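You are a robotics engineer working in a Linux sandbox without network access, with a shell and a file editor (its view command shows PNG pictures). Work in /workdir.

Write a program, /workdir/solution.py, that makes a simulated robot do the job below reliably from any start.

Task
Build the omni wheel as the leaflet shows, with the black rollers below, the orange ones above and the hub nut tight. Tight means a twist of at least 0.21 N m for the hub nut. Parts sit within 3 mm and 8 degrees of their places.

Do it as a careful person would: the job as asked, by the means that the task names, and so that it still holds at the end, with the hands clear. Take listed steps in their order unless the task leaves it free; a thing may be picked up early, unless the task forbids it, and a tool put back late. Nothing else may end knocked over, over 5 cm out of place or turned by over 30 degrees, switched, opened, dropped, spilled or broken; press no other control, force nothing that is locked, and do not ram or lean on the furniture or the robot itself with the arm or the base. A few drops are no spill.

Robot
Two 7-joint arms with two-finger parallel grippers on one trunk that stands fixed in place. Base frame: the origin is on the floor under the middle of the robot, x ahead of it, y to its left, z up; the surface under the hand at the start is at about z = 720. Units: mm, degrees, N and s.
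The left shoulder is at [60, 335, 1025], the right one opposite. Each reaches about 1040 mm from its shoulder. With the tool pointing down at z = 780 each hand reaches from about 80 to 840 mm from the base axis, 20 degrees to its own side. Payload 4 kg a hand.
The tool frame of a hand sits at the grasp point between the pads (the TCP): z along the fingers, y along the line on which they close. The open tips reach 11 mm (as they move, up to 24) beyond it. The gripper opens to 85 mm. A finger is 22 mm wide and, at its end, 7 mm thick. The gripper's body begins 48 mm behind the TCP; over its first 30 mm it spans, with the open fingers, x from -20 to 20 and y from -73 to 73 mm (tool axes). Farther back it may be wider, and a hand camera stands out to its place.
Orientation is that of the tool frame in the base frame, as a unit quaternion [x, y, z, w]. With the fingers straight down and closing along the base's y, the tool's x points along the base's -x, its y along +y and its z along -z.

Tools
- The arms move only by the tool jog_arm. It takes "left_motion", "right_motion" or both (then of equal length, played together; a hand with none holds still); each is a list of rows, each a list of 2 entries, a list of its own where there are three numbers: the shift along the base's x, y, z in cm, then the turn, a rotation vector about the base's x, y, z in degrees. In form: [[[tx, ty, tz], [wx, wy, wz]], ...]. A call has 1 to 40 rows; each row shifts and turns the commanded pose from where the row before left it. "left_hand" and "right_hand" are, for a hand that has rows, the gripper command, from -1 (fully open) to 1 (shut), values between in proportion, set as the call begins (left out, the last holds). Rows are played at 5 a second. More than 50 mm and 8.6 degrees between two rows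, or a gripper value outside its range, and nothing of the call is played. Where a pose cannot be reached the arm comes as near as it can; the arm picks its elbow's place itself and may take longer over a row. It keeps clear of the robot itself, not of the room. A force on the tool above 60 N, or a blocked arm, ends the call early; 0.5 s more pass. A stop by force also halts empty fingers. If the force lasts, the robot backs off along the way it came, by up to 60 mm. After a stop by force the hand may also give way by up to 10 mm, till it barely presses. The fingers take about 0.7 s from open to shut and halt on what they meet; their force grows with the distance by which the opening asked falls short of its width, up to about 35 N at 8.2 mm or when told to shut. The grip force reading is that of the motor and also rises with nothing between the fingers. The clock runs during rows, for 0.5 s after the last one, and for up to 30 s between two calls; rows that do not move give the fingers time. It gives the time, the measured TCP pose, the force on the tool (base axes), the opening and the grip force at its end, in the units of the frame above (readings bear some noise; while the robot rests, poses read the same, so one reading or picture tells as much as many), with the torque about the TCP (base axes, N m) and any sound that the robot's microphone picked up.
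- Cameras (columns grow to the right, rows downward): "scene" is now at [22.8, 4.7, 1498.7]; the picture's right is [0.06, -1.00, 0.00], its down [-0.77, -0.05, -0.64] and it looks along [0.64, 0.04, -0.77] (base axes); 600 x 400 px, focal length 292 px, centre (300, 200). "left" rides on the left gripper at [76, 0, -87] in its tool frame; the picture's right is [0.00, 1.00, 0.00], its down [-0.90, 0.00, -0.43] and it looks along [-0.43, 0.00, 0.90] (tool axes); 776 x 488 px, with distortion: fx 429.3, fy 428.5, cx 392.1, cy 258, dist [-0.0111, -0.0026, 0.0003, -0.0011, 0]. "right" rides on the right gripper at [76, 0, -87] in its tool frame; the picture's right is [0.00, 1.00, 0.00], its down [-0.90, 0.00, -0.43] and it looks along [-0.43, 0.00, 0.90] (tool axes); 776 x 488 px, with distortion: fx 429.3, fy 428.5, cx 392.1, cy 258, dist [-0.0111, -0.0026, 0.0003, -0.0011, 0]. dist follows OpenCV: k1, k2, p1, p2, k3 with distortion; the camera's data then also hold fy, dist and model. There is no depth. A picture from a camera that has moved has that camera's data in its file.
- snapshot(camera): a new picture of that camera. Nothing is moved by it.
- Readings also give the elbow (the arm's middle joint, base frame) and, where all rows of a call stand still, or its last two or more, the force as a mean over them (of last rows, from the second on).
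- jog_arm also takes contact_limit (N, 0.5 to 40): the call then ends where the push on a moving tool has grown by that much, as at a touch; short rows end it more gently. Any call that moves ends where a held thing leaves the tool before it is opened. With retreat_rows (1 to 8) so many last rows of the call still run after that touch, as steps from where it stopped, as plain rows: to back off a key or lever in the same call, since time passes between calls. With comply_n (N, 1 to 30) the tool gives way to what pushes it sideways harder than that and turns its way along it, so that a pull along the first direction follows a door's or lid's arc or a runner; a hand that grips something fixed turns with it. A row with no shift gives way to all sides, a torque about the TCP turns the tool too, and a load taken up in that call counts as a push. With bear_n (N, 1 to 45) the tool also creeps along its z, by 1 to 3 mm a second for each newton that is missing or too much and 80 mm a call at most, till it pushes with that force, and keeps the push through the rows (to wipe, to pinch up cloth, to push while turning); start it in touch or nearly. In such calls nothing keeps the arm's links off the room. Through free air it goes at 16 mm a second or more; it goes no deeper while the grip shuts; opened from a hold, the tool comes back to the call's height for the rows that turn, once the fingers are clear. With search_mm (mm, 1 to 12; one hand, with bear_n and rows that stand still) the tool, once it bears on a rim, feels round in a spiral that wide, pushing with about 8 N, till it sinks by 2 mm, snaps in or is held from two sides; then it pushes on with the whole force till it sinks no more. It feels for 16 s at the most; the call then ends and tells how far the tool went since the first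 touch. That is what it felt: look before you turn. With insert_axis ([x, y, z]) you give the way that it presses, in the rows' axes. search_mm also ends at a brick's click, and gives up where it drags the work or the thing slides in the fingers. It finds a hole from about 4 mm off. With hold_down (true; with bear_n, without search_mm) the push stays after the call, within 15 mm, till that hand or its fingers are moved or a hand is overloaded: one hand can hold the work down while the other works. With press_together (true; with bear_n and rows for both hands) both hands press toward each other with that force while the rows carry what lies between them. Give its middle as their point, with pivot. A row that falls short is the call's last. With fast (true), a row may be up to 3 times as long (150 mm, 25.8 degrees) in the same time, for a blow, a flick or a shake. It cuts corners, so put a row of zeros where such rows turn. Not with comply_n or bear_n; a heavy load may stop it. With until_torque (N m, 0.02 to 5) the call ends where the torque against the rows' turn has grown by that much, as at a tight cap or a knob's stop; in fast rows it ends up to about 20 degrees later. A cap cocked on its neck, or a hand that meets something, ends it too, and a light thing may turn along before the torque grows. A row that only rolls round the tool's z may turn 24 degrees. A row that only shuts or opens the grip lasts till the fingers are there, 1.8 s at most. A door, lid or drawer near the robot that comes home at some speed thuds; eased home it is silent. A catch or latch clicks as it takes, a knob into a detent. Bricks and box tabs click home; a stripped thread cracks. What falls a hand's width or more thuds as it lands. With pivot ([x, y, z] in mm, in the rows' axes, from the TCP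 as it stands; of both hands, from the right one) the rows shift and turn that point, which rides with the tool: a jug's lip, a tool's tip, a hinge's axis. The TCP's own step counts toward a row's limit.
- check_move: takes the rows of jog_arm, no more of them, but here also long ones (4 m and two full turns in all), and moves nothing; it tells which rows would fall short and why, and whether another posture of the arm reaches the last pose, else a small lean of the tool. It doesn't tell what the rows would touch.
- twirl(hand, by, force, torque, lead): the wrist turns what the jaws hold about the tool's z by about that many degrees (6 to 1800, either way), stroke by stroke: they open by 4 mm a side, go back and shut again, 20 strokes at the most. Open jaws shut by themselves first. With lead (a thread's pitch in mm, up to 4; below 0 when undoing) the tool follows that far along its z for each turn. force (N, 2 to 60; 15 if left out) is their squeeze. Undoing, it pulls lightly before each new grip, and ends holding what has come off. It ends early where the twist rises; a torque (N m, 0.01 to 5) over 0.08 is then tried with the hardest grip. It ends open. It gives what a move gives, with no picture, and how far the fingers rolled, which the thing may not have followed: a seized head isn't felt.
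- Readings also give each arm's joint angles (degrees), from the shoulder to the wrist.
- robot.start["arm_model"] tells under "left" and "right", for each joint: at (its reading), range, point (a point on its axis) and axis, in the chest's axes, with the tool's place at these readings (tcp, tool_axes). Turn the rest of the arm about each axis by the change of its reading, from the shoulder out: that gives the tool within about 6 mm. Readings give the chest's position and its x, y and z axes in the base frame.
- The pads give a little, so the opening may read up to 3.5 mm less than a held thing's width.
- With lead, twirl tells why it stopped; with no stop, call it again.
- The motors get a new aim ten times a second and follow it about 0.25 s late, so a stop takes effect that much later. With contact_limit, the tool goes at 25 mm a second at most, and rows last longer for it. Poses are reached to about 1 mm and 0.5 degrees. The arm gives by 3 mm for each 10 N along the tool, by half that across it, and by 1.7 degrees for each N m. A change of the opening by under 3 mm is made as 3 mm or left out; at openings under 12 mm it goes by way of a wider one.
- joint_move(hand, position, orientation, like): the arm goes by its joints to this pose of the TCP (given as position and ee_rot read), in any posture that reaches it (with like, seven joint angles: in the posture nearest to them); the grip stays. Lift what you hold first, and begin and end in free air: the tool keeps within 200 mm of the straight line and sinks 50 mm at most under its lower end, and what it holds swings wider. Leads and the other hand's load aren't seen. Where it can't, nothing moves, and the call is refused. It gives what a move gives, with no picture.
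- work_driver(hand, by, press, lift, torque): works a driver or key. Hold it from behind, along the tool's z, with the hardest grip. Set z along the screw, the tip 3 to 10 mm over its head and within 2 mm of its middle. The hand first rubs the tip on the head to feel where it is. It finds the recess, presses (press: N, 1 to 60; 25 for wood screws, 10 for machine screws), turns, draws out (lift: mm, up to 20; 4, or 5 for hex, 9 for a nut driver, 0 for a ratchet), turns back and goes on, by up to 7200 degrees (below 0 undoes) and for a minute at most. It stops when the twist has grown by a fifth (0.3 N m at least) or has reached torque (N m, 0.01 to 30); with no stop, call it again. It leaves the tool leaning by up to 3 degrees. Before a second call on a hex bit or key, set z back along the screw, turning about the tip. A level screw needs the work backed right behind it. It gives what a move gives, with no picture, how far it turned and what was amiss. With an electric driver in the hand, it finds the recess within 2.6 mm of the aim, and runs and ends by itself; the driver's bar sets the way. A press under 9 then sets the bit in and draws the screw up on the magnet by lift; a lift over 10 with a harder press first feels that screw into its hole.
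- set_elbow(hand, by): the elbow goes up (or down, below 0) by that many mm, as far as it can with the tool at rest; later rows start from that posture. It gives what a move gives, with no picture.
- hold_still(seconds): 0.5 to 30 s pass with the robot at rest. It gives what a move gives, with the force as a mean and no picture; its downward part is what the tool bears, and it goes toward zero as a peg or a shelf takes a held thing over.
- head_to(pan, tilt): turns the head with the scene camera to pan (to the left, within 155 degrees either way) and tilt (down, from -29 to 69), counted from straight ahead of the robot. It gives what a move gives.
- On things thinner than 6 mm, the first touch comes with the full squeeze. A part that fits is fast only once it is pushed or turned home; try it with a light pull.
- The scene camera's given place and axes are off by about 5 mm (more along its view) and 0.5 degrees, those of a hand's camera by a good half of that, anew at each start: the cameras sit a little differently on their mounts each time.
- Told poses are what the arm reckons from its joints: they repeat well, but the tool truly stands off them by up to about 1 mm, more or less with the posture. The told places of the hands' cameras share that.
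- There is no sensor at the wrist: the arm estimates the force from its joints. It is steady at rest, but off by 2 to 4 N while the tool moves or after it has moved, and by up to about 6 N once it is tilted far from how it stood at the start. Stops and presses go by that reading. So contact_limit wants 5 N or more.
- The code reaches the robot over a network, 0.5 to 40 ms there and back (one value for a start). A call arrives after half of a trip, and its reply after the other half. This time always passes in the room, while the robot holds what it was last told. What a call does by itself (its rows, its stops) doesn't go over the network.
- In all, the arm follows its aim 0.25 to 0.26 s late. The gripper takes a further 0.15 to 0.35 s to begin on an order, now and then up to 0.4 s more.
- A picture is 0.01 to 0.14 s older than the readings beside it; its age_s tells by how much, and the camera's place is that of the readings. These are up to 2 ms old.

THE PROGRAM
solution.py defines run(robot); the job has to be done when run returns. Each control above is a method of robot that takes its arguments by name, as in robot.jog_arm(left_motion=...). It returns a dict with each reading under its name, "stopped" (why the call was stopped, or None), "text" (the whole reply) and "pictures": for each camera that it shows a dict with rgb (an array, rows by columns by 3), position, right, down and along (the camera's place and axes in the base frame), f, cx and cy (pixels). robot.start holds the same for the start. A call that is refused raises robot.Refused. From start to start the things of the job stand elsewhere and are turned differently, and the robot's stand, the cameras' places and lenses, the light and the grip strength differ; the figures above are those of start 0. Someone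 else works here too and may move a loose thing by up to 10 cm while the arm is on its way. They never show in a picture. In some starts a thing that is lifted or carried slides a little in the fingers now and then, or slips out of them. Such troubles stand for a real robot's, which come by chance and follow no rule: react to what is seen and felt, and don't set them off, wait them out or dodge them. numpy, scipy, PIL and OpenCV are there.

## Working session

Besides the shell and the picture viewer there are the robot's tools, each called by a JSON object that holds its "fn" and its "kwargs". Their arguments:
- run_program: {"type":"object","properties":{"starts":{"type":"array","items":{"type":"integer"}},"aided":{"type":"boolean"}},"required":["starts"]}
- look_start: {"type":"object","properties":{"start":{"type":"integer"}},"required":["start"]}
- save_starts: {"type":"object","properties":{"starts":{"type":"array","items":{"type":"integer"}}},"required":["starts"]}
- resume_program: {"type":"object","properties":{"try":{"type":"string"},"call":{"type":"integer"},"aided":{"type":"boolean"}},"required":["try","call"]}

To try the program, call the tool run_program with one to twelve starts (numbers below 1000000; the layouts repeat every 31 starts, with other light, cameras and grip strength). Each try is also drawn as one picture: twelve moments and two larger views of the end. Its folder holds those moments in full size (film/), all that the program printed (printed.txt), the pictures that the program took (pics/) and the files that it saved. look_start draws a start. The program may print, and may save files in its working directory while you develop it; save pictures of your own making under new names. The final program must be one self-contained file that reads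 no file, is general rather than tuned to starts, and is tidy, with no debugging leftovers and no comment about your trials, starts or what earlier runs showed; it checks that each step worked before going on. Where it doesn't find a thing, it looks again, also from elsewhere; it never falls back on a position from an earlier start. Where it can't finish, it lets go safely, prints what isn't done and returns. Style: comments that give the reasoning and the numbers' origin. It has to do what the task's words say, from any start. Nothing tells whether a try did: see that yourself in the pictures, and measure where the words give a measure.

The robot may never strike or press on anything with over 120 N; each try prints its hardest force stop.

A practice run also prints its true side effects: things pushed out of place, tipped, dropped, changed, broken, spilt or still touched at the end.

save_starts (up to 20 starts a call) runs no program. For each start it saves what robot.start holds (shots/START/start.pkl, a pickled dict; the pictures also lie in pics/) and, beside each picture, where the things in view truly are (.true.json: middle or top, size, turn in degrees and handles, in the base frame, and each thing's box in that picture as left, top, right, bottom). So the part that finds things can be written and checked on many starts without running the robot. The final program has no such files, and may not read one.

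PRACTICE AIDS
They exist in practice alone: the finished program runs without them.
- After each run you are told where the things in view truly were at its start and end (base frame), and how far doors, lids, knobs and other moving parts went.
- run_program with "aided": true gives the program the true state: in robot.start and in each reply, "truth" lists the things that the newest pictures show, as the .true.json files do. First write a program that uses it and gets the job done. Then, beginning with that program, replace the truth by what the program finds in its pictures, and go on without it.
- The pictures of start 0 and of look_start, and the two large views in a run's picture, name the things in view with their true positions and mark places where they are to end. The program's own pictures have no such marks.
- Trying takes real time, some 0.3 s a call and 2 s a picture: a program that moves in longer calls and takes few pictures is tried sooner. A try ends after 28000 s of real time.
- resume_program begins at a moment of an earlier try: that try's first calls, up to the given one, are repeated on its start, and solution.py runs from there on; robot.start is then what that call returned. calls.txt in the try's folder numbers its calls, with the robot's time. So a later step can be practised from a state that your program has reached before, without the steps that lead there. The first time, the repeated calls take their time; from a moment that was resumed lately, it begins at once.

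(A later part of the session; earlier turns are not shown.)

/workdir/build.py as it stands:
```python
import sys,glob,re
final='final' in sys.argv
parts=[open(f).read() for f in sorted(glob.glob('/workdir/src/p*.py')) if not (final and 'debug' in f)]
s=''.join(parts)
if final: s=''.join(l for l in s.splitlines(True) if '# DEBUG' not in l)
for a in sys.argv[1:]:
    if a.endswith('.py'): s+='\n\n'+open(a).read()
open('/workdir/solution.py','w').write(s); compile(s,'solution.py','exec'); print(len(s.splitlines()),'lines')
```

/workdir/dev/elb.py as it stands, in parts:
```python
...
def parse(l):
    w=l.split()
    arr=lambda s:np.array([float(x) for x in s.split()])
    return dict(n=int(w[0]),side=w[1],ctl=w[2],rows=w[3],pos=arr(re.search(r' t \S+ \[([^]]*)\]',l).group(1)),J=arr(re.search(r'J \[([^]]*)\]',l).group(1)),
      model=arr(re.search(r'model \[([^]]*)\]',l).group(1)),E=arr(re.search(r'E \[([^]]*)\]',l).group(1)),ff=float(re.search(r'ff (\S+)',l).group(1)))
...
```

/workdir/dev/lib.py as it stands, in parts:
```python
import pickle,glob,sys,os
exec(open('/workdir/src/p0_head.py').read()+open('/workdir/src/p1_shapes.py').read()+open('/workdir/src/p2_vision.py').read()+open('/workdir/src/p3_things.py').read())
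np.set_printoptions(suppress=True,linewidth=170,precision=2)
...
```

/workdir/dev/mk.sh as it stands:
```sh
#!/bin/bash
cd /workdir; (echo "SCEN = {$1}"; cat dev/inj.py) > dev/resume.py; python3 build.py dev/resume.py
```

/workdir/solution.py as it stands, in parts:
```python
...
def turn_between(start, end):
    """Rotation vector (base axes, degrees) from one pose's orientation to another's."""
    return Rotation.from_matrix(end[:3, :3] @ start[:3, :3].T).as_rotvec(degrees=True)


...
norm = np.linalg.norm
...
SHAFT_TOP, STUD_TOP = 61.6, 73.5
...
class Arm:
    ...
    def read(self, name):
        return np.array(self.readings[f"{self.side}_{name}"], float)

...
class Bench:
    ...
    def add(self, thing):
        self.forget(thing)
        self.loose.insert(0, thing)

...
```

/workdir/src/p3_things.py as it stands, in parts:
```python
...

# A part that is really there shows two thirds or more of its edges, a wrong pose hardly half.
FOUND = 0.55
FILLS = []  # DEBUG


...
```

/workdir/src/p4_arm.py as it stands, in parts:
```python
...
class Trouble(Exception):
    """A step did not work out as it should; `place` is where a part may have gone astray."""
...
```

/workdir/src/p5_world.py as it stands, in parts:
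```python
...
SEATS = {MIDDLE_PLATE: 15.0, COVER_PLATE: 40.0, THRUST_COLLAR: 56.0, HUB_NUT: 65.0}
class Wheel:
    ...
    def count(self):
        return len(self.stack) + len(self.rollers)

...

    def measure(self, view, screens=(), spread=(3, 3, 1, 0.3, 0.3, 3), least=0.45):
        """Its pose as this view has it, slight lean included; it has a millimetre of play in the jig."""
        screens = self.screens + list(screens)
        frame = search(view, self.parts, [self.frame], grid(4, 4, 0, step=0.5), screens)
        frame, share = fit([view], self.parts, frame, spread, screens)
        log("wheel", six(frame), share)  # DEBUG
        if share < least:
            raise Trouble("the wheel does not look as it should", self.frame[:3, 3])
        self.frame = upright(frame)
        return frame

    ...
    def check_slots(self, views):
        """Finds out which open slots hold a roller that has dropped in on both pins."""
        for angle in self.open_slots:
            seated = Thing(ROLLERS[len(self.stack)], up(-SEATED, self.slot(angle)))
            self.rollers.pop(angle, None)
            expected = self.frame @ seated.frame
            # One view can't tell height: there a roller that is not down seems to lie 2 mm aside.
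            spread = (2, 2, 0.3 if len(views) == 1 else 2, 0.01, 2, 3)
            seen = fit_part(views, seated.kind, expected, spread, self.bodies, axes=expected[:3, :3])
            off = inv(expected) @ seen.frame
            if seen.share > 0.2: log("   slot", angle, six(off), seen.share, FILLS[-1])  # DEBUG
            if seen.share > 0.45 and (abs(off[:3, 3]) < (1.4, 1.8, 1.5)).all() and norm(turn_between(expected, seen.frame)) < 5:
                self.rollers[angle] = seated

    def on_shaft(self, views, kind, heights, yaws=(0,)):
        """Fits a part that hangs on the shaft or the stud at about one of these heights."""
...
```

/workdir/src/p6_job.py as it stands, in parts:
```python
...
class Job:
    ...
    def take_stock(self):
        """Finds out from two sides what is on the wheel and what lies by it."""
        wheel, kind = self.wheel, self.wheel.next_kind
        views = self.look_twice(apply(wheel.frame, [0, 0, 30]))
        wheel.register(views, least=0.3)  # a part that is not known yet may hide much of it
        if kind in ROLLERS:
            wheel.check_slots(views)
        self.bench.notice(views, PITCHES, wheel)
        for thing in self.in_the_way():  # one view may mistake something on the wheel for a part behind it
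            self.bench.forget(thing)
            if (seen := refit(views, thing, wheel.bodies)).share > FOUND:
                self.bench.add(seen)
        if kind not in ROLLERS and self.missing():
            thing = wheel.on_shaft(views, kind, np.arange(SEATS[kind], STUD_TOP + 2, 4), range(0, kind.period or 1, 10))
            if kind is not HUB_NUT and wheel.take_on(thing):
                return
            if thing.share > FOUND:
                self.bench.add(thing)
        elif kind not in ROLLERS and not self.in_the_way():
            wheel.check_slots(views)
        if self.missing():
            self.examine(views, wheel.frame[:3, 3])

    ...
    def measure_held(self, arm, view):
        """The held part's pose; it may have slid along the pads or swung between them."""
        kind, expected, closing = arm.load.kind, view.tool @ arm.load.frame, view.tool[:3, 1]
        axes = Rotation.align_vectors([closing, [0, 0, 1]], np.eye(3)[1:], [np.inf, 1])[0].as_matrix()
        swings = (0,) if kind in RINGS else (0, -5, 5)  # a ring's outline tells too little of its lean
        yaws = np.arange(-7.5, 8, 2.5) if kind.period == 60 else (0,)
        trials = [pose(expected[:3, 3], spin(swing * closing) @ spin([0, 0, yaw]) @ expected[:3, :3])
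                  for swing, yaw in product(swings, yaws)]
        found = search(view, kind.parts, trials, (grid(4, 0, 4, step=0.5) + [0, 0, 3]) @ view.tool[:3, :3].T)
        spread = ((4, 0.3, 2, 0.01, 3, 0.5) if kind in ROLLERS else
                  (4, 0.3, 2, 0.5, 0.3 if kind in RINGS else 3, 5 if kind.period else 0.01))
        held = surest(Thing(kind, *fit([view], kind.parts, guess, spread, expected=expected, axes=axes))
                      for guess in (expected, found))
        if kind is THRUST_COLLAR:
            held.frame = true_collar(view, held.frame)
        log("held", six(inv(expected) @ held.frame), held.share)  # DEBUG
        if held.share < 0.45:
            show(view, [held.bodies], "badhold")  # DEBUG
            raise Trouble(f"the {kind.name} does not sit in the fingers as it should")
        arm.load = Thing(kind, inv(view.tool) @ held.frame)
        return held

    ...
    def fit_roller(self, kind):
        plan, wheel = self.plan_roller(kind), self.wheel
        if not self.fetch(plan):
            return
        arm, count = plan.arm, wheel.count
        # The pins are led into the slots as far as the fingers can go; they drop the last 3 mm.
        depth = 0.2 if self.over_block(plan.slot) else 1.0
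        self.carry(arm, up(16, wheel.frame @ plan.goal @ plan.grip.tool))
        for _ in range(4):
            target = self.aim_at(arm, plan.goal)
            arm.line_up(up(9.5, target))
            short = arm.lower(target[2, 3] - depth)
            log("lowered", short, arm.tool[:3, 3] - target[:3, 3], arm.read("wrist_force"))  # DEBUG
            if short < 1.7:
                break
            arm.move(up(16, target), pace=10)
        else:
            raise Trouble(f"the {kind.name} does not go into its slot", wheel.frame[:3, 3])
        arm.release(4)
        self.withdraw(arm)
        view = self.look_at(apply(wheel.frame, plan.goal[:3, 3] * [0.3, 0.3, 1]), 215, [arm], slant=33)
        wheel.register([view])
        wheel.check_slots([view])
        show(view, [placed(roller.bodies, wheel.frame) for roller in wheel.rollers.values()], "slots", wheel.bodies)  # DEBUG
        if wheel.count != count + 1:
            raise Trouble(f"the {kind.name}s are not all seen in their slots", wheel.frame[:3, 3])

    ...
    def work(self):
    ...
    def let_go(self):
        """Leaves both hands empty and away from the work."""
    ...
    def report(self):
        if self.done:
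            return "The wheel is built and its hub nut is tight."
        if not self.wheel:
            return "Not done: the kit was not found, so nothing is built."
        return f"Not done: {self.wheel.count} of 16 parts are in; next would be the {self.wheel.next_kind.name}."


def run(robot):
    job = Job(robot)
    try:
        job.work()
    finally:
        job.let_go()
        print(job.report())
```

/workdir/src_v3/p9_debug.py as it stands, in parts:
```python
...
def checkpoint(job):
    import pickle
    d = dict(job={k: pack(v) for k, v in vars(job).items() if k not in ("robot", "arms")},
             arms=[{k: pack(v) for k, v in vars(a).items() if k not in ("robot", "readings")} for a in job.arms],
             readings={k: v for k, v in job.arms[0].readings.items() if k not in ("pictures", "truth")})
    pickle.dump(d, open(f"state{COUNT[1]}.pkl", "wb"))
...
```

```bash
cd /workdir; python3 - <<'E'
def sub(f, a, b):
    s=open(f).read(); assert s.count(a)==1,(f,a,s.count(a)); open(f,'w').write(s.replace(a,b))
sub('src/p6_job.py','''    try:
        job.work()
    finally:
        job.let_go()
        print(job.report())
''','''    try:
        job.work()
    except Exception as error:  # whatever it is, the hands must not be left in the work
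        print(f"Stopped by {error!r}.")
        import traceback; traceback.print_exc()  # DEBUG
    job.let_go()
    print(job.report())
''')
sub('src/p5_world.py','''            if seen.share > 0.45 and (abs(off[:3, 3]) < (1.4, 1.8, 1.5)).all() and norm(turn_between(expected, seen.frame)) < 5:
''','''            in_place = (abs(off[:3, 3]) < (1.4, 1.8, 1.5)).all() and norm(turn_between(expected, seen.frame)) < 5
            if seen.share > GLIMPSED and in_place:
''')
sub('src/p6_job.py','''            thing = wheel.on_shaft(views, kind, np.arange(SEATS[kind], STUD_TOP + 2, 4), range(0, kind.period or 1, 10))
''','''            heights, yaws = np.arange(SEATS[kind], STUD_TOP + 2, 4), range(0, kind.period or 1, 10)
            thing = wheel.on_shaft(views, kind, heights, yaws)
''')
sub('src/p3_things.py','''# A part that is really there shows two thirds or more of its edges, a wrong pose hardly half.
FOUND = 0.55
''','''# A part that is really there shows two thirds or more of its edges, a wrong pose hardly half.
# Less will do where the pose is known beforehand and other parts or the fingers shade it.
FOUND, GLIMPSED = 0.55, 0.45
''')
import re
for f in ('src/p5_world.py','src/p6_job.py'):
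    s=open(f).read()
    s=s.replace('least=0.45','least=GLIMPSED').replace('share < 0.45','share < GLIMPSED')
    open(f,'w').write(s)
E
grep -n "0\.45" src/p[3-6]*.py; python3 build.py final; awk 'length>120{print FILENAME": "FNR": "length}' solution.py; sed -n 1,345p solution.py
```

```text
src/p3_things.py:44:FOUND, GLIMPSED = 0.55, 0.45
src/p3_things.py:107:    shown = np.concatenate([view.sample(coloured(view, kind, slack=0.45), skin[None])[0][view.shows(skin, screens)]
src/p6_job.py:528:                arm.twirl(-1440, 0.45)
1811 lines
"""Builds the omni wheel of the leaflet with two arms.

Units are mm, degrees, N and s; poses are 4 x 4 matrices in the base frame.
"""
from contextlib import suppress
from dataclasses import dataclass, replace
from functools import cached_property, lru_cache
from itertools import product

import cv2
import numpy as np
from scipy.optimize import linear_sum_assignment
from scipy.spatial.transform import Rotation


# ---------------------------------------------------------------- poses

def turn(axis, degrees):
    """Pose that turns about the x, y or z axis."""
    return pose(rotation=Rotation.from_euler(axis, degrees, degrees=True).as_matrix())


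def pose(position=(0, 0, 0), rotation=np.eye(3)):
    result = np.eye(4)
    result[:3, :3], result[:3, 3] = rotation, position
    return result


def shift(x=0.0, y=0.0, z=0.0):
    return pose((x, y, z))


def up(by, frame):
    return shift(z=by) @ frame


def upright(frame):
    return shift(*frame[:3, 3]) @ turn("z", azimuth(frame[:, 0]))


def spin(vector):
    """Rotation matrix of a rotation vector in degrees."""
    return Rotation.from_rotvec(vector, degrees=True).as_matrix()


def turn_between(start, end):
    """Rotation vector (base axes, degrees) from one pose's orientation to another's."""
    return Rotation.from_matrix(end[:3, :3] @ start[:3, :3].T).as_rotvec(degrees=True)


def apply(frame, points):
    return np.asarray(points, float) @ frame[:3, :3].T + frame[:3, 3]


def azimuth(vector):
    return np.degrees(np.arctan2(vector[1], vector[0]))


def wrap(angle, period=360.0):
    return (angle + period / 2) % period - period / 2


def tilt(frame):
    return np.degrees(np.arccos(np.clip(frame[2, 2], -1, 1)))


inv = np.linalg.inv
norm = np.linalg.norm


# ---------------------------------------------------------------- shapes

def ring(radius, corners, first=0.0):
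    angles = np.radians(first + np.arange(corners) * 360 / corners)
    return radius * np.c_[np.cos(angles), np.sin(angles)]


def hexagon(across_flats):
    return ring(across_flats / np.sqrt(3), 6, 30)


def oblong(x0, x1, y0, y1):
    return np.array([(x0, y0), (x1, y0), (x1, y1), (x0, y1)], float)


def turned(polygon, degrees):
    return np.asarray(polygon, float) @ turn("z", degrees)[:2, :2].T


class Shape:
    """A union of convex prisms along z, with points sampled on the edges that a camera sees."""

    SPACING = 1.5  # between edge samples: about 5 px at working distance

    def __init__(self):
        self.solids, self.corners, self.samples, self.lathes = [], [], [], []

    def line(self, start, end, sides=np.zeros((2, 3))):
        """An edge; `sides` are the two directions off it, to test whether it is buried."""
        start, end = np.array(start, float), np.array(end, float)
        length = norm(end - start)
        count = max(1, round(length / self.SPACING))
        for t in (np.arange(count) + 0.5) / count:
            self.samples.append([start + t * (end - start), (end - start) / length, *sides])

    def outline(self, polygon, z):
        for start, end in zip(polygon, np.roll(polygon, -1, 0)):
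            self.line([*start, z], [*end, z])

    def solid(self, polygon, z0, z1):
        """A prism that hides things but has no edges of its own."""
        polygon = np.array(polygon, float)
        if cv2.contourArea(polygon.astype(np.float32), True) < 0:
            polygon = polygon[::-1]
        sides = np.roll(polygon, -1, 0) - polygon
        normals = np.c_[sides[:, 1], -sides[:, 0], np.zeros(len(sides))] / norm(sides, axis=1)[:, None]
        walls = np.c_[normals, (normals[:, :2] * polygon).sum(1)]
        self.solids.append(np.r_[walls, [[0, 0, 1, z1], [0, 0, -1, -z0]]])
        self.corners += [(*corner, z) for corner in polygon for z in (z0, z1)]
        return polygon, sides, normals

    def prism(self, polygon, z0, z1):
        polygon, sides, normals = self.solid(polygon, z0, z1)
        for i, corner in enumerate(polygon):
            for z in (z0, z1):
                self.line([*corner, z], [*(corner + sides[i]), z], [normals[i], (0, 0, 1)])
            if normals[i] @ normals[i - 1] < 0.9:  # a real corner, not a step along a curve
                off = inv([normals[i, :2], normals[i - 1, :2]]).T
                self.line([*corner, z0], [*corner, z1], np.c_[off, [0, 0]])

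    def cylinder(self, radius, z0, z1, corners=48):
        self.prism(ring(radius, corners), z0, z1)
        heights = np.linspace(z0 + 0.7, z1 - 0.7, max(2, round((z1 - z0) / self.SPACING)))
        self.lathes.append((heights, np.full(len(heights), radius)))

    def finish(self):
        """Drops edges that lie inside the union or on a flat face of it."""
        self.planes = np.vstack(self.solids).astype(np.float32)
        self.first = np.cumsum([0] + [len(solid) for solid in self.solids[:-1]])
        points, tangents, one, other = np.array(self.samples, float).reshape(-1, 4, 3).transpose(1, 0, 2)
        filled = sum((self.distance(points + 0.25 * (a * one + b * other)) < 0.02).astype(int)
                     for a in (-1, 1) for b in (-1, 1))
        real = (filled % 2 == 1) | ~one.any(1)
        self.points, self.tangents = points[real], tangents[real]
        corners = np.vstack(self.corners)
        self.middle = (corners.min(0) + corners.max(0)) / 2
        self.radius = norm(corners - self.middle, axis=1).max()
        return self

    def distance(self, points):
        """A lower bound of each point's distance from the shape; below zero inside."""
        beyond = points @ self.planes[:, :3].T - self.planes[:, 3]
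        return np.maximum.reduceat(beyond, self.first, axis=1).min(1)

    def hides(self, points, eye):
        """Which lines of sight from the points to the eye run through the shape."""
        sight, normals = eye - points, self.planes[:, :3].T
        near = norm(np.cross(sight, eye - self.middle), axis=1) < self.radius * norm(sight, axis=1)
        room = self.planes[:, 3] - 0.15 - points[near].astype(np.float32) @ normals  # 0.15: not by their own face
        rate = sight[near].astype(np.float32) @ normals
        rate[rate == 0] = 1e-9
        crossing = room / rate
        enter = np.maximum.reduceat(np.where(rate < 0, crossing, 0), self.first, axis=1)
        leave = np.minimum.reduceat(np.where(rate > 0, crossing, 1), self.first, axis=1)
        near[near] = (leave > np.maximum(enter, 0)).any(1)
        return near

    def edges(self, eye):
        """Edge samples and tangents, with the outlines of round faces as seen from the eye."""
        points, tangents = [self.points], [self.tangents]
        for z, radius in self.lathes:
            cosine = (radius + np.gradient(radius, z) * (eye[2] - z)) / np.hypot(*eye[:2])
            if abs(cosine).max() < 1:
                for side in (-1, 1):
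                    angle = np.arctan2(eye[1], eye[0]) + side * np.arccos(cosine)
                    contour = np.c_[radius * np.cos(angle), radius * np.sin(angle), z]
                    along = np.gradient(contour, axis=0)
                    points.append(contour)
                    tangents.append(along / norm(along, axis=1)[:, None])
        return np.vstack(points), np.vstack(tangents)


# The kit's dimensions were measured in close pictures from all sides, scaled by the
# mat's 50 mm grid; they are good to about 0.1 mm. Each part has its origin in the middle
# of its underside and a flat of its hexagon toward x; a roller has its axle along z.
SLOT_RADIUS = 40.0                        # of the rollers' axles from the wheel's axis
HALF_GAP, RIM, POST_INSIDE = 13.6, 48.6, 33.0
BASE_HEIGHT, MIDDLE_HEIGHT, COVER_HEIGHT, COLLAR_HEIGHT, NUT_HEIGHT = 14.4, 24.6, 15.9, 8.6, 13.8
SHAFT_TOP, STUD_TOP = 61.6, 73.5
SLOT_DEPTH = 5.5
ROLLER_RADIUS, PIN_RADIUS = 9.6, 1.5
HUB_RADIUS, COLLAR_RADIUS, NUT_RADIUS = 14.0, 15.9, 15.65
ROLLER_LENGTH = 36.0                      # over its pins
TAN30 = np.tan(np.radians(30))


def on_rim(across):
    return np.sqrt(RIM ** 2 - across ** 2), across


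def add_posts(shape, first_gap, z0, z1):
    """Six posts, each with two slots; drawn per half post as (radial, across the gap)."""
    inner, outer, back = 37.6, 42.4, 18.6
    halves = [([(POST_INSIDE, HALF_GAP), (inner, HALF_GAP), (inner, inner * TAN30),
                (POST_INSIDE, POST_INSIDE * TAN30)], z1),
              ([(outer, HALF_GAP), on_rim(HALF_GAP), on_rim(18.7), (outer, 23.75)], z1),
              ([(inner, back), (outer, back), (outer, 23.75), on_rim(RIM / 2), (inner, inner * TAN30)], z1),
              (oblong(inner, outer, HALF_GAP, back), z1 - SLOT_DEPTH)]
    for gap in range(first_gap, 360, 60):
        for side in (1, -1):
            for polygon, top in halves:
                shape.prism(turned(np.array(polygon) * [1, side], gap), z0, top)


def add_spokes(shape, first, length, z0, z1):
    for angle in range(first, 360, 60):
        shape.prism(turned(oblong(25, length, -5.5, 5.5), angle), z0, z1)


def add_caps(shape, first):
    """The six feet with which a plate closes the slots below it."""
    half = 30 - np.degrees(np.arcsin(HALF_GAP / RIM))
    arc = [turned((RIM, 0), angle) for angle in np.linspace(-half, half, 6)]
    corner = turned((POST_INSIDE, HALF_GAP), -30)
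    for angle in range(first, 360, 60):
        shape.prism(turned([corner, *arc, corner * [1, -1]], angle), 0, 6.9)


def base_shape():
    shape = Shape()
    shape.cylinder(29.45, 0, 3.7, 96)
    shape.cylinder(HUB_RADIUS, 3.7, 12.6)
    shape.solid(ring(12.3, 24), 12.6, BASE_HEIGHT)  # the hub's chamfered top
    shape.prism(hexagon(14), BASE_HEIGHT, SHAFT_TOP)
    shape.cylinder(3.2, SHAFT_TOP, STUD_TOP, 16)
    add_spokes(shape, 0, 36, 0, 3.7)
    add_posts(shape, 30, 0, BASE_HEIGHT)
    return shape.finish()


def jig_shape():
    """The wooden blocks round the base: one behind each post, and one in two of the gaps."""
    shape = Shape()
    for angle in range(0, 360, 60):
        shape.prism(turned(oblong(50.2, 58.3, -7.05, 7.05), angle), 0, 7)
    for angle in (90, 270):
        shape.prism(turned(oblong(51.4, 58.3, -9.1, 9.1), angle), 0, 7)
    return shape.finish()


def plate_shape(height, disc_top, first_cap):
    shape = Shape()
    shape.cylinder(29.45, 7, disc_top, 96)
    shape.cylinder(HUB_RADIUS, 0, height)
    shape.outline(hexagon(14.5), height)
    add_spokes(shape, first_cap, 46, 6.9, disc_top)
    add_caps(shape, first_cap)
    return shape


def middle_shape():
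    shape = plate_shape(MIDDLE_HEIGHT, 10.6, 0)
    add_spokes(shape, 30, 36, 7, 10.6)
    add_posts(shape, 0, 10.2, MIDDLE_HEIGHT)
    return shape.finish()


def ring_shape(radius, height, hole):
    shape = Shape()
    shape.cylinder(radius, 0, height)
    shape.outline(hole, height)
    return shape.finish()


def roller_shape():
    shape = Shape()
    half, end_radius = 13.0, 7.9
    z = np.linspace(-half, half, 19)
    radius = ROLLER_RADIUS - (ROLLER_RADIUS - end_radius) * (z / half) ** 2
    for i in range(0, 18, 3):
        shape.solid(ring(min(radius[i], radius[i + 3]), 24), max(z[i] - 0.2, -half), min(z[i + 3] + 0.2, half))
    shape.lathes.append((z[1:-1], radius[1:-1]))
    for side in (1, -1):
        shape.outline(ring(end_radius, 32), side * half)
        shape.cylinder(PIN_RADIUS, *sorted([side * half, side * ROLLER_LENGTH / 2]), 12)
    return shape.finish()


BASE, JIG, MIDDLE, ROLLER = base_shape(), jig_shape(), middle_shape(), roller_shape()
COVER = plate_shape(COVER_HEIGHT, 9.6, 30).finish()
COLLAR = ring_shape(COLLAR_RADIUS, COLLAR_HEIGHT, hexagon(14.5))
NUT = ring_shape(NUT_RADIUS, NUT_HEIGHT, ring(4.0, 16))


def tip_reach(opening):
    """How far the fingertips stand beyond the TCP: they swing on links of 57.5 mm, from 11 to 24."""
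    return np.sqrt(57.5 ** 2 - (opening / 2 - 5.7) ** 2) - 33.0


def pad_shape(opening):
    """Both pads (22 x 37.5 x 6.6, round corners), and the pose of that drawing in the tool frame."""
    shape, tip = Shape(), tip_reach(opening)
    corner = [(5.5, tip - 5.5) + turned((5.5, 0), angle) for angle in np.linspace(0, 90, 6)]
    face = np.array([(11, tip - 37.5), *corner, *(np.array(corner)[::-1] * [-1, 1]), (-11, tip - 37.5)])
    for side in (1, -1):
        inside, rubber, outside = (side * (opening / 2 + depth) for depth in (0, 1.25, 6.55))
        shape.solid(face, *sorted([inside, outside]))
        for start, end in zip(face[3:-1], face[4:]):
            shape.line([*start, inside], [*end, inside])
        for start, end in zip(face[:3], face[1:4]):
            shape.line([*start, outside], [*end, outside])
        shape.line([*face[0], rubber], [*face[1], rubber])
        shape.line([*face[0], rubber], [*face[0], outside])
        shape.line([*face[3], inside], [*face[3], outside])
    return shape.finish(), turn("x", 90)


@lru_cache
def finger_shape(opening):
    """The room that the fingers and their links take up, and that drawing's pose in the tool frame."""
    shape, tip = Shape(), tip_reach(opening)
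    # Half width, then corners as (outward from the pad's face, back from the tip).
    pieces = [(11.0, [(0, 0), (7.5, 0), (7.5, 37.5), (0, 37.5)]),
              (7.5, [(7, 6), (13, 7), (15, 35), (7, 37.5)]),
              (13.5, [(0, 37.5), (17, 35), (28, 45), (32, 52), (0, 52)]),
              (19.5, [(-1, 39), (13, 39), (13, 100), (-1, 100)]),
              (13.5, [(12, 52), (32, 52), (52, 90), (12, 100)])]
    for side in (1, -1):
        for half, corners in pieces:
            shape.solid([(tip - back, side * (opening / 2 + out)) for out, back in corners], -half, half)
    return shape.finish(), turn("y", -90)


def palm_shape():
    """The gripper's body and the camera, in the tool frame."""
    shape = Shape()
    shape.solid(oblong(-20, 20, -60, 60), -78, -48)
    shape.solid(oblong(-45, 45, -55, 55), -200, -78)
    shape.solid(oblong(20, 105, -25, 25), -130, -74)
    return shape.finish()


PALM = palm_shape()

# ---------------------------------------------------------------- pictures
```

```bash
cd /workdir; python3 - <<'E'
import ast,re,collections
s=open('solution.py').read(); t=ast.parse(s)
names=collections.Counter(re.findall(r'[A-Za-z_]\w*',s))
defs=set()
for n in ast.walk(t):
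    if isinstance(n,(ast.FunctionDef,ast.ClassDef)): defs.add(n.name)
    if isinstance(n,ast.Name) and isinstance(n.ctx,ast.Store): defs.add(n.id)
    if isinstance(n,ast.Attribute) and isinstance(n.ctx,ast.Store): defs.add(n.attr)
    if isinstance(n,ast.alias): defs.add(n.asname or n.name)
print('once:',[d for d in defs if names[d]<2])
# locals that are stored but never read
for f in ast.walk(t):
    if isinstance(f,ast.FunctionDef):
        st={n.id for n in ast.walk(f) if isinstance(n,ast.Name) and isinstance(n.ctx,ast.Store)}|{a.arg for a in f.args.args}
        ld={n.id for n in ast.walk(f) if isinstance(n,ast.Name) and isinstance(n.ctx,ast.Load)}
        if st-ld-{'_','self'}: print(f.name, st-ld-{'_','self'})
E
```

```text
once: []
fit_nut {'short'}
```

```bash
cd /workdir; grep -h "nut on" runs/0[1-4]*/log.txt | cut -c1-90
```

```text
[295] nut on 2.76 [ 0.98 -0.37 -3.24] [-0.9 -1.7  1.5]
[292] nut on 3.41 [-0.93 -0.92 -2.59] [-1.5  0.7  1.1]
[316] nut on 5.69 [-0.14 -0.21 -0.31] [-0.4 -0.8  2.7]
[280] nut on 4.11 [ 0.76 -0.09 -1.89] [0.6 2.2 0. ]
[295] nut on 4.58 [-0.08  0.89 -1.42] [-1.1  2.2  0.4]
[284] nut on 5.01 [ 0.13  0.07 -0.99] [0.  0.  0.5]
[338] nut on 5.74 [ 0.46 -0.42 -0.26] [ 0.8 -1.1  1.8]
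[296] nut on 4.4 [ 0.07  0.68 -1.6 ] [0.9 0.1 0.4]
[311] nut on 5.04 [ 0.55  0.06 -0.96] [ 0.2 -1.6 -0.4]
[339] nut on 4.99 [-0.27  0.15 -1.01] [-1.1  2.   1.6]
[298] nut on 5.16 [-0.04 -0.02 -0.84] [-1.7 -1.5  1.6]
[294] nut on 5.06 [-0.24 -0.27 -0.94] [-0.1  1.4 -0.8]
[340] nut on 4.74 [-0.43 -0.27 -1.26] [ 0.6  3.  -1.8]
[345] nut on 4.55 [-0.03 -0.17 -1.45] [-0.4  0.1  0.6]
[340] nut on 4.86 [-0.03  0.2  -1.14] [0.5 1.3 0.8]
[313] nut on 3.52 [-0.16 -0.59 -2.48] [-1.  -0.7 -0.3]
[293] nut on 4.93 [-0.12 -0.26 -1.07] [0.5 0.7 2.9]
[305] nut on 5.33 [ 0.12  0.12 -0.67] [0.2 1.1 1.2]
[284] nut on 4.65 [-0.4  -0.29 -1.35] [-1.5  0.  -0.1]
[318] nut on 4.73 [ 0.29 -0.53 -1.27] [-0.7  2.1 -0.9]
[344] nut on 4.17 [-0.7  -0.15 -1.83] [0.9 0.5 0.1]
[319] nut on 4.45 [-0.06 -0.41 -1.55] [-0.6 -1.8 -0.4]
[323] nut on 4.22 [-0.25  1.01 -1.78] [ 1.4  0.4 -1.1]
[328] nut on 4.71 [ 0.19 -0.28 -1.29] [-0.5 -1.2  0.3]
[351] nut on 4.82 [ 0.23 -0.15 -1.18] [ 1.3 -1.2  0.6]
[350] nut on 4.21 [-0.63 -0.47 -1.79] [ 0.4 -0.6 -0.3]
[371] nut on 5.04 [-0.49  0.28 -0.96] [-1.2 -0.7 -0.7]
```

```bash
cd /workdir; python3 - <<'E'
def sub(f, a, b):
    s=open(f).read(); assert s.count(a)==1,(f,a,s.count(a)); open(f,'w').write(s.replace(a,b))
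sub('src/p6_job.py','''arm.read("wrist_force"))  # DEBUG
            checkpoint(self)  # DEBUG
''','''arm.read("wrist_force"))  # DEBUG
            if short < 1:
                raise Trouble("the hub nut does not meet the stud", self.wheel.frame[:3, 3])
            checkpoint(self)  # DEBUG
''')
E
python3 build.py; rm -rf src_v4; cp -r src src_v4
```

```text
1906 lines
```

{"fn": "run_program", "kwargs": {"starts": [31,34,36,38,41,44,49,50], "aided": false}}

```text
start 31: the program ran to its end; ended at 1118 s after 407 calls; force stops 0; side effects: none; picture: runs/048_start31/film.png
truly, at the start (base frame, mm): black roller middle [565.0, 115.0, 750.0], turned -90.0 degrees; black roller middle [565.0, 175.0, 750.0], turned -90.0 degrees; black roller middle [565.0, 235.0, 750.0], turned -90.0 degrees; black roller middle [637.0, 115.0, 750.0], turned -90.0 degrees; black roller middle [637.0, 175.0, 750.0], turned -90.0 degrees; black roller middle [637.0, 235.0, 750.0], turned -90.0 degrees; orange roller middle [565.0, -135.0, 750.0], turned -90.0 degrees; orange roller middle [565.0, -195.0, 750.0], turned -90.0 degrees; orange roller middle [565.0, -255.0, 750.0], turned -90.0 degrees; orange roller middle [637.0, -135.0, 750.0], turned -90.0 degrees; orange roller middle [637.0, -195.0, 750.0], turned -90.0 degrees; orange roller middle [637.0, -255.0, 750.0], turned -90.0 degrees; middle plate middle [747.0, 170.0, 752.0], turned -90.0 degrees; cover plate middle [747.0, -190.0, 748.0], turned -90.0 degrees; thrust collar middle [762.0, 38.0, 744.0], turned -90.0 degrees; hub nut middle [762.0, -58.0, 747.0], turned -90.0 degrees
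truly, at the end (base frame, mm): black roller middle [641.0, 30.0, 751.0], turned -89.0 degrees; black roller middle [607.0, 9.0, 751.0], turned -29.0 degrees; black roller middle [676.0, 10.0, 751.0], turned -149.0 degrees; orange roller middle [682.0, -9.0, 776.0], turned -178.0 degrees; orange roller middle [602.0, -11.0, 776.0], turned -178.0 degrees; orange roller middle [663.0, -44.0, 776.0], turned -59.0 degrees; orange roller middle [621.0, 24.0, 776.0], turned -59.0 degrees; orange roller middle [623.0, -45.0, 776.0], turned -118.0 degrees; orange roller middle [661.0, 25.0, 776.0], turned -118.0 degrees; middle plate middle [642.0, -10.0, 767.0], turned -89.0 degrees; cover plate middle [642.0, -10.0, 788.0], turned -87.0 degrees; thrust collar middle [642.0, -10.0, 800.0], turned -89.0 degrees; hub nut middle [642.0, -10.0, 812.0], turned -103.0 degrees
Trying again: the cover plate does not go down to its seat.
Trying again: the cover plate is no longer where it was.
Trying again: the hub nut slipped out of the fingers.
The wheel is built and its hub nut is tight.

start 34: the program ran to its end; ended at 895 s after 365 calls; force stops 0; side effects: none; picture: runs/048_start34/film.png
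truly, at the start (base frame, mm): black roller middle [565.0, 165.0, 750.0], turned -90.0 degrees; black roller middle [565.0, 225.0, 750.0], turned -90.0 degrees; black roller middle [565.0, 285.0, 750.0], turned -90.0 degrees; black roller middle [637.0, 165.0, 750.0], turned -90.0 degrees; black roller middle [637.0, 225.0, 750.0], turned -90.0 degrees; black roller middle [637.0, 285.0, 750.0], turned -90.0 degrees; orange roller middle [565.0, -85.0, 750.0], turned -90.0 degrees; orange roller middle [565.0, -145.0, 750.0], turned -90.0 degrees; orange roller middle [565.0, -205.0, 750.0], turned -90.0 degrees; orange roller middle [637.0, -85.0, 750.0], turned -90.0 degrees; orange roller middle [637.0, -145.0, 750.0], turned -90.0 degrees; orange roller middle [637.0, -205.0, 750.0], turned -90.0 degrees; middle plate middle [747.0, 220.0, 752.0], turned -90.0 degrees; cover plate middle [747.0, -140.0, 748.0], turned -90.0 degrees; thrust collar middle [762.0, 88.0, 744.0], turned -90.0 degrees; hub nut middle [762.0, -8.0, 747.0], turned -90.0 degrees
truly, at the end (base frame, mm): black roller middle [607.0, 19.0, 751.0], turned 31.0 degrees; black roller middle [607.0, 59.0, 751.0], turned 151.0 degrees; orange roller middle [623.0, 5.0, 776.0], turned -119.0 degrees; orange roller middle [662.0, 74.0, 776.0], turned -120.0 degrees; orange roller middle [682.0, 40.0, 776.0], turned -180.0 degrees; orange roller middle [622.0, 74.0, 776.0], turned -60.0 degrees; orange roller middle [662.0, 6.0, 776.0], turned -60.0 degrees; orange roller middle [602.0, 39.0, 776.0], turned -180.0 degrees; middle plate middle [642.0, 40.0, 767.0], turned -90.0 degrees; cover plate middle [642.0, 40.0, 788.0], turned -90.0 degrees; thrust collar middle [642.0, 40.0, 800.0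], turned -90.0 degrees; hub nut middle [642.0, 40.0, 812.0], turned 166.0 degrees
The wheel is built and its hub nut is tight.

start 36: the program ran to its end; ended at 853 s after 345 calls; force stops 0; side effects: none; picture: runs/048_start36/film.png
truly, at the start (base frame, mm): black roller middle [515.0, 115.0, 750.0], turned -90.0 degrees; black roller middle [515.0, 175.0, 750.0], turned -90.0 degrees; black roller middle [515.0, 235.0, 750.0], turned -90.0 degrees; black roller middle [587.0, 115.0, 750.0], turned -90.0 degrees; black roller middle [587.0, 175.0, 750.0], turned -90.0 degrees; black roller middle [587.0, 235.0, 750.0], turned -90.0 degrees; orange roller middle [515.0, -135.0, 750.0], turned -90.0 degrees; orange roller middle [515.0, -195.0, 750.0], turned -90.0 degrees; orange roller middle [515.0, -255.0, 750.0], turned -90.0 degrees; orange roller middle [587.0, -135.0, 750.0], turned -90.0 degrees; orange roller middle [587.0, -195.0, 750.0], turned -90.0 degrees; orange roller middle [587.0, -255.0, 750.0], turned -90.0 degrees; middle plate middle [697.0, 170.0, 752.0], turned -90.0 degrees; cover plate middle [697.0, -190.0, 748.0], turned -90.0 degrees; thrust collar middle [712.0, 38.0, 744.0], turned -90.0 degrees; hub nut middle [712.0, -58.0, 747.0], turned -90.0 degrees
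truly, at the end (base frame, mm): black roller middle [558.0, 9.0, 751.0], turned 151.0 degrees; black roller middle [558.0, -31.0, 751.0], turned 30.0 degrees; black roller middle [592.0, -50.0, 751.0], turned -89.0 degrees; orange roller middle [612.0, -44.0, 776.0], turned -59.0 degrees; orange roller middle [632.0, -10.0, 776.0], turned -180.0 degrees; orange roller middle [553.0, -11.0, 776.0], turned -179.0 degrees; orange roller middle [612.0, 25.0, 776.0], turned -119.0 degrees; orange roller middle [572.0, 24.0, 776.0], turned -59.0 degrees; orange roller middle [573.0, -45.0, 776.0], turned -119.0 degrees; middle plate middle [592.0, -10.0, 767.0], turned -89.0 degrees; cover plate middle [592.0, -10.0, 788.0], turned -89.0 degrees; thrust collar middle [592.0, -10.0, 800.0], turned -89.0 degrees; hub nut middle [592.0, -10.0, 812.0], turned -113.0 degrees
The wheel is built and its hub nut is tight.

start 38: the program ran to its end; ended at 967 s after 363 calls; force stops 0; side effects: none; picture: runs/048_start38/film.png
truly, at the start (base frame, mm): black roller middle [565.0, 15.0, 750.0], turned -90.0 degrees; black roller middle [565.0, 75.0, 750.0], turned -90.0 degrees; black roller middle [565.0, 135.0, 750.0], turned -90.0 degrees; black roller middle [637.0, 15.0, 750.0], turned -90.0 degrees; black roller middle [637.0, 75.0, 750.0], turned -90.0 degrees; black roller middle [637.0, 135.0, 750.0], turned -90.0 degrees; orange roller middle [565.0, -235.0, 750.0], turned -90.0 degrees; orange roller middle [565.0, -295.0, 750.0], turned -90.0 degrees; orange roller middle [565.0, -355.0, 750.0], turned -90.0 degrees; orange roller middle [637.0, -235.0, 750.0], turned -90.0 degrees; orange roller middle [637.0, -295.0, 750.0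], turned -90.0 degrees; orange roller middle [637.0, -355.0, 750.0], turned -90.0 degrees; middle plate middle [747.0, 70.0, 752.0], turned -90.0 degrees; cover plate middle [747.0, -290.0, 748.0], turned -90.0 degrees; thrust collar middle [762.0, -62.0, 744.0], turned -90.0 degrees; hub nut middle [762.0, -158.0, 747.0], turned -90.0 degrees
truly, at the end (base frame, mm): black roller middle [676.0, -90.0, 751.0], turned -149.0 degrees; black roller middle [643.0, -150.0, 751.0], turned -89.0 degrees; black roller middle [642.0, -70.0, 751.0], turned -89.0 degrees; black roller middle [607.0, -91.0, 751.0], turned 151.0 degrees; black roller middle [608.0, -130.0, 751.0], turned 31.0 degrees; black roller middle [677.0, -130.0, 751.0], turned -29.0 degrees; orange roller middle [622.0, -76.0, 776.0], turned -60.0 degrees; orange roller middle [602.0, -111.0, 776.0], turned -179.0 degrees; orange roller middle [682.0, -110.0, 776.0], turned 1.0 degrees; orange roller middle [663.0, -144.0, 776.0], turned -60.0 degrees; orange roller middle [662.0, -75.0, 776.0], turned -119.0 degrees; middle plate middle [642.0, -110.0, 767.0], turned 150.0 degrees; cover plate middle [642.0, -110.0, 788.0], turned -89.0 degrees; thrust collar middle [642.0, -110.0, 800.0], turned -90.0 degrees; hub nut middle [642.0, -110.0, 812.0], turned -113.0 degrees
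The wheel is built and its hub nut is tight.

start 41: the program ran to its end; ended at 1032 s after 372 calls; force stops 0; side effects: none; picture: runs/048_start41/film.png
truly, at the start (base frame, mm): black roller middle [565.0, 65.0, 750.0], turned -90.0 degrees; black roller middle [565.0, 125.0, 750.0], turned -90.0 degrees; black roller middle [565.0, 185.0, 750.0], turned -90.0 degrees; black roller middle [637.0, 65.0, 750.0], turned -90.0 degrees; black roller middle [637.0, 125.0, 750.0], turned -90.0 degrees; black roller middle [637.0, 185.0, 750.0], turned -90.0 degrees; orange roller middle [565.0, -185.0, 750.0], turned -90.0 degrees; orange roller middle [565.0, -245.0, 750.0], turned -90.0 degrees; orange roller middle [565.0, -305.0, 750.0], turned -90.0 degrees; orange roller middle [637.0, -185.0, 750.0], turned -90.0 degrees; orange roller middle [637.0, -245.0, 750.0], turned -90.0 degrees; orange roller middle [637.0, -305.0, 750.0], turned -90.0 degrees; middle plate middle [747.0, 120.0, 752.0], turned -90.0 degrees; cover plate middle [747.0, -240.0, 748.0], turned -90.0 degrees; thrust collar middle [762.0, -12.0, 744.0], turned -90.0 degrees; hub nut middle [762.0, -108.0, 747.0], turned -90.0 degrees
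truly, at the end (base frame, mm): black roller middle [641.0, -20.0, 751.0], turned -89.0 degrees; black roller middle [676.0, -39.0, 751.0], turned -149.0 degrees; black roller middle [607.0, -40.0, 751.0], turned -29.0 degrees; orange roller middle [621.0, -26.0, 776.0], turned -59.0 degrees; orange roller middle [682.0, -59.0, 776.0], turned -179.0 degrees; orange roller middle [661.0, -25.0, 776.0], turned 61.0 degrees; orange roller middle [602.0, -61.0, 776.0], turned -179.0 degrees; orange roller middle [622.0, -95.0, 776.0], turned 61.0 degrees; orange roller middle [662.0, -94.0, 776.0], turned 121.0 degrees; middle plate middle [642.0, -60.0, 767.0], turned -89.0 degrees; cover plate middle [642.0, -60.0, 788.0], turned -89.0 degrees; thrust collar middle [642.0, -60.0, 800.0], turned -89.0 degrees; hub nut middle [642.0, -60.0, 812.0], turned -112.0 degrees
Trying again: the orange roller slipped out of the fingers.
The wheel is built and its hub nut is tight.

start 44: the program ran to its end; ended at 906 s after 364 calls; force stops 0; side effects: none; picture: runs/048_start44/film.png
truly, at the start (base frame, mm): black roller middle [565.0, 115.0, 750.0], turned -90.0 degrees; black roller middle [565.0, 175.0, 750.0], turned -90.0 degrees; black roller middle [565.0, 235.0, 750.0], turned -90.0 degrees; black roller middle [637.0, 115.0, 750.0], turned -90.0 degrees; black roller middle [637.0, 175.0, 750.0], turned -90.0 degrees; black roller middle [637.0, 235.0, 750.0], turned -90.0 degrees; orange roller middle [565.0, -135.0, 750.0], turned -90.0 degrees; orange roller middle [565.0, -195.0, 750.0], turned -90.0 degrees; orange roller middle [565.0, -255.0, 750.0], turned -90.0 degrees; orange roller middle [637.0, -135.0, 750.0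], turned -90.0 degrees; orange roller middle [637.0, -195.0, 750.0], turned -90.0 degrees; orange roller middle [637.0, -255.0, 750.0], turned -90.0 degrees; middle plate middle [747.0, 170.0, 752.0], turned -90.0 degrees; cover plate middle [747.0, -190.0, 748.0], turned -90.0 degrees; thrust collar middle [762.0, 38.0, 744.0], turned -90.0 degrees; hub nut middle [762.0, -58.0, 747.0], turned -90.0 degrees
truly, at the end (base frame, mm): black roller middle [642.0, -50.0, 751.0], turned -90.0 degrees; black roller middle [607.0, -30.0, 751.0], turned 30.0 degrees; black roller middle [608.0, 10.0, 751.0], turned 150.0 degrees; orange roller middle [602.0, -9.0, 776.0], turned 179.0 degrees; orange roller middle [661.0, -45.0, 776.0], turned -61.0 degrees; orange roller middle [663.0, 24.0, 776.0], turned -121.0 degrees; orange roller middle [682.0, -11.0, 776.0], turned 178.0 degrees; orange roller middle [623.0, 25.0, 776.0], turned -61.0 degrees; orange roller middle [622.0, -44.0, 776.0], turned -121.0 degrees; middle plate middle [642.0, -10.0, 767.0], turned -91.0 degrees; cover plate middle [642.0, -10.0, 788.0], turned -91.0 degrees; thrust collar middle [642.0, -10.0, 800.0], turned -89.0 degrees; hub nut middle [642.0, -10.0, 812.0], turned -54.0 degrees
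The wheel is built and its hub nut is tight.

start 49: the program ran to its end; ended at 935 s after 382 calls; force stops 0; side effects: none; picture: runs/048_start49/film.png
truly, at the start (base frame, mm): black roller middle [565.0, 215.0, 750.0], turned -90.0 degrees; black roller middle [565.0, 275.0, 750.0], turned -90.0 degrees; black roller middle [565.0, 335.0, 750.0], turned -90.0 degrees; black roller middle [637.0, 215.0, 750.0], turned -90.0 degrees; black roller middle [637.0, 275.0, 750.0], turned -90.0 degrees; black roller middle [637.0, 335.0, 750.0], turned -90.0 degrees; orange roller middle [565.0, -35.0, 750.0], turned -90.0 degrees; orange roller middle [565.0, -95.0, 750.0], turned -90.0 degrees; orange roller middle [565.0, -155.0, 750.0], turned -90.0 degrees; orange roller middle [637.0, -35.0, 750.0], turned -90.0 degrees; orange roller middle [637.0, -95.0, 750.0], turned -90.0 degrees; orange roller middle [637.0, -155.0, 750.0], turned -90.0 degrees; middle plate middle [747.0, 270.0, 752.0], turned -90.0 degrees; cover plate middle [747.0, -90.0, 748.0], turned -90.0 degrees; thrust collar middle [762.0, 138.0, 744.0], turned -90.0 degrees; hub nut middle [762.0, 42.0, 747.0], turned -90.0 degrees
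truly, at the end (base frame, mm): black roller middle [607.0, 71.0, 751.0], turned 30.0 degrees; black roller middle [642.0, 50.0, 751.0], turned -90.0 degrees; orange roller middle [621.0, 56.0, 776.0], turned -120.0 degrees; orange roller middle [622.0, 125.0, 776.0], turned -61.0 degrees; orange roller middle [663.0, 124.0, 776.0], turned -121.0 degrees; orange roller middle [602.0, 91.0, 776.0], turned 180.0 degrees; orange roller middle [662.0, 55.0, 776.0], turned -61.0 degrees; orange roller middle [682.0, 90.0, 776.0], turned 179.0 degrees; middle plate middle [642.0, 90.0, 767.0], turned -91.0 degrees; cover plate middle [642.0, 90.0, 788.0], turned -91.0 degrees; thrust collar middle [642.0, 90.0, 800.0], turned -91.0 degrees; hub nut middle [642.0, 90.0, 812.0], turned -55.0 degrees
Trying again: the black roller slipped out of the fingers.
Trying again: the black roller is no longer where it was.
The wheel is built and its hub nut is tight.

start 50: the program ran to its end; ended at 967 s after 393 calls; force stops 0; side effects: none; picture: runs/048_start50/film.png
truly, at the start (base frame, mm): black roller middle [565.0, 65.0, 750.0], turned -90.0 degrees; black roller middle [565.0, 125.0, 750.0], turned -90.0 degrees; black roller middle [565.0, 185.0, 750.0], turned -90.0 degrees; black roller middle [637.0, 65.0, 750.0], turned -90.0 degrees; black roller middle [637.0, 125.0, 750.0], turned -90.0 degrees; black roller middle [637.0, 185.0, 750.0], turned -90.0 degrees; orange roller middle [565.0, -185.0, 750.0], turned -90.0 degrees; orange roller middle [565.0, -245.0, 750.0], turned -90.0 degrees; orange roller middle [565.0, -305.0, 750.0], turned -90.0 degrees; orange roller middle [637.0, -185.0, 750.0], turned -90.0 degrees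; orange roller middle [637.0, -245.0, 750.0], turned -90.0 degrees; orange roller middle [637.0, -305.0, 750.0], turned -90.0 degrees; middle plate middle [747.0, 120.0, 752.0], turned -90.0 degrees; cover plate middle [747.0, -240.0, 748.0], turned -90.0 degrees; thrust collar middle [762.0, -12.0, 744.0], turned -90.0 degrees; hub nut middle [762.0, -108.0, 747.0], turned -90.0 degrees
truly, at the end (base frame, mm): black roller middle [676.0, -39.0, 751.0], turned -149.0 degrees; black roller middle [641.0, -20.0, 751.0], turned -89.0 degrees; black roller middle [607.0, -40.0, 751.0], turned -29.0 degrees; black roller middle [643.0, -99.0, 751.0], turned -89.0 degrees; black roller middle [608.0, -80.0, 751.0], turned 31.0 degrees; black roller middle [677.0, -79.0, 751.0], turned -29.0 degrees; orange roller middle [622.0, -26.0, 776.0], turned -59.0 degrees; orange roller middle [682.0, -59.0, 776.0], turned -179.0 degrees; orange roller middle [622.0, -94.0, 776.0], turned -119.0 degrees; orange roller middle [661.0, -25.0, 776.0], turned -120.0 degrees; orange roller middle [602.0, -60.0, 776.0], turned 1.0 degrees; middle plate middle [642.0, -60.0, 767.0], turned -89.0 degrees; cover plate middle [642.0, -60.0, 788.0], turned -89.0 degrees; thrust collar middle [642.0, -60.0, 800.0], turned -89.0 degrees; hub nut middle [642.0, -60.0, 812.0], turned -118.0 degrees
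Trying again: the left arm does not reach [677. -35. 790.] (too far).
Trying again: the left arm does not reach [ 558. -115.  780.] (too far).
Trying again: the middle plate slipped out of the fingers.
The wheel is built and its hub nut is tight.
```

```bash
cd /workdir/runs; grep -n -B14 -A14 "TROUBLE the cover plate does not" 048_start31/log.txt | cut -c1-140; echo; grep -n -B8 -A6 "TROUBLE the left arm" 048_start50/log.txt | cut -c1-140
```

```text
150-[263]    slot 60 [ 0.27  0.42  0.07 -0.   -0.66 -0.01] 0.9 0.97
151-[263]    slot 120 [ 0.16 -0.06  0.08  0.    0.49 -0.65] 0.74 0.95
152-[263]    slot 180 [-0.32  0.72  0.08  0.    0.56  0.36] 0.76 0.94
153-[263]    slot 240 [ 0.05 -0.17  0.03  0.    0.32 -0.52] 0.73 0.98
154-[263]    slot 300 [ 0.33 -0.46  0.15  0.   -0.42  0.06] 0.85 0.97
155-[263] pick cover plate right 0.14 [ 748.8  -190.23  739.27   -0.03   -0.03    0.04] None
156-[267] seen [ 748.14 -189.76  740.19   -0.05   -0.15    0.15] 0.87
157-[270] gripped 27.5 [ 0.29 -0.78 -0.52 -0.02  0.17 -0.24]
158-[270] carry [1.07 0.07 0.07]
159-[272] held [-0.03  0.03  0.11 -0.03 -0.01 -0.32] 0.89
160-[272] wheel [643.44  -9.79 739.69   0.2   -0.11   0.23] 0.76
161-[275] held [-0.01  0.    0.02  0.01 -0.01 -0.02] 0.9
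162-[275] wheel [643.16  -9.56 739.99   0.25  -0.18   0.27] 0.76
163-[286] entered -0.17 [ 0.25 -0.2  -5.17] [ 1.2  1.2 -0.7]
164:[288] TROUBLE the cover plate does not go down to its seat
165-[288] put down 1.51 [ 723.   -129.86  739.74    0.      0.      0.28]
166-[288] carry [1.06]
167-[298] wheel [642.89  -9.7  739.64   0.06   0.07  -1.14] 0.75
168-[298] wheel [642.92  -9.76 740.12   0.06  -0.08  -1.07] 0.73
169-[298]    slot 0 [ 0.28  0.1   0.48  0.   -0.53  0.06] 0.87 0.97
170-[298]    slot 60 [-0.05  0.54  0.57 -0.    0.18 -0.04] 0.92 0.96
171-[298]    slot 120 [ 0.22  0.31  0.71  0.    0.39 -0.75] 0.82 0.95
172-[298]    slot 180 [-0.36  0.16 -0.22  0.    0.21  0.89] 0.76 0.96
173-[298]    slot 240 [ 0.1   0.19  0.6   0.   -0.78  1.74] 0.87 0.95
174-[298]    slot 300 [ 0.57 -0.29 -0.16  0.   -1.18 -0.34] 0.9 0.97
175-[298] pick cover plate right 0.12 [ 724.55 -129.66  740.15   -0.09   -0.08   57.85] None
176-[302] seen [ 732.33 -135.96  740.08    0.01   -0.01    0.01] 0.01
177-[302] TROUBLE the cover plate is no longer where it was
178-[304] pick cover plate right 0.13 [ 695.35 -197.51  739.46   -0.03   -0.04   -0.87] None

43-[90]    slot 90 [-0.24 -0.45  0.01 -0.   -0.45 -0.3 ] 0.68 0.99
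44-[90]    slot 150 [-0.21 -0.15  0.06 -0.   -0.39  2.35] 0.77 0.99
45-[90]    slot 210 [ 0.02  0.23  0.03 -0.    0.1  -0.14] 0.74 1.0
46-[90]    slot 330 [ 0.04  0.54  0.02 -0.   -0.08  0.51] 0.75 1.0
47-[90] pick black roller left 0.56 [566.    65.6  749.54   0.    -0.01   0.2 ] 30
48-[96] seen [564.9   65.51 749.75   0.    -0.01  -0.5 ] 0.65
49-[99] gripped 18.8 [ 0.3   0.06 -0.32  0.13 -0.02 -0.34]
50-[99] carry [1.55 0.53 0.76]
51:[102] TROUBLE the left arm does not reach [677. -35. 790.] (too far)
52-[102] put down 0.69 [ 557.02 -120.63  749.38   -0.     -0.    -99.37]
53-[102] carry [2.96]
54:[104] TROUBLE the left arm does not reach [ 558. -115.  780.] (too far)
55-[104] put down 0.76 [572.02  14.37 749.38   0.     0.    35.53]
56-[104] carry [2.43]
57-[122] wheel [642.12 -59.88 739.44  -0.02  -0.09  -0.1 ] 0.76
58-[122] wheel [643.04 -59.47 740.65   0.33  -0.06  -0.27] 0.78
59-[122]    slot 90 [-0.38 -0.    0.06 -0.   -0.26  0.49] 0.7 0.99
60-[122]    slot 150 [-0.16 -0.14  0.42  0.01  1.73 -1.34] 0.83 0.99
```

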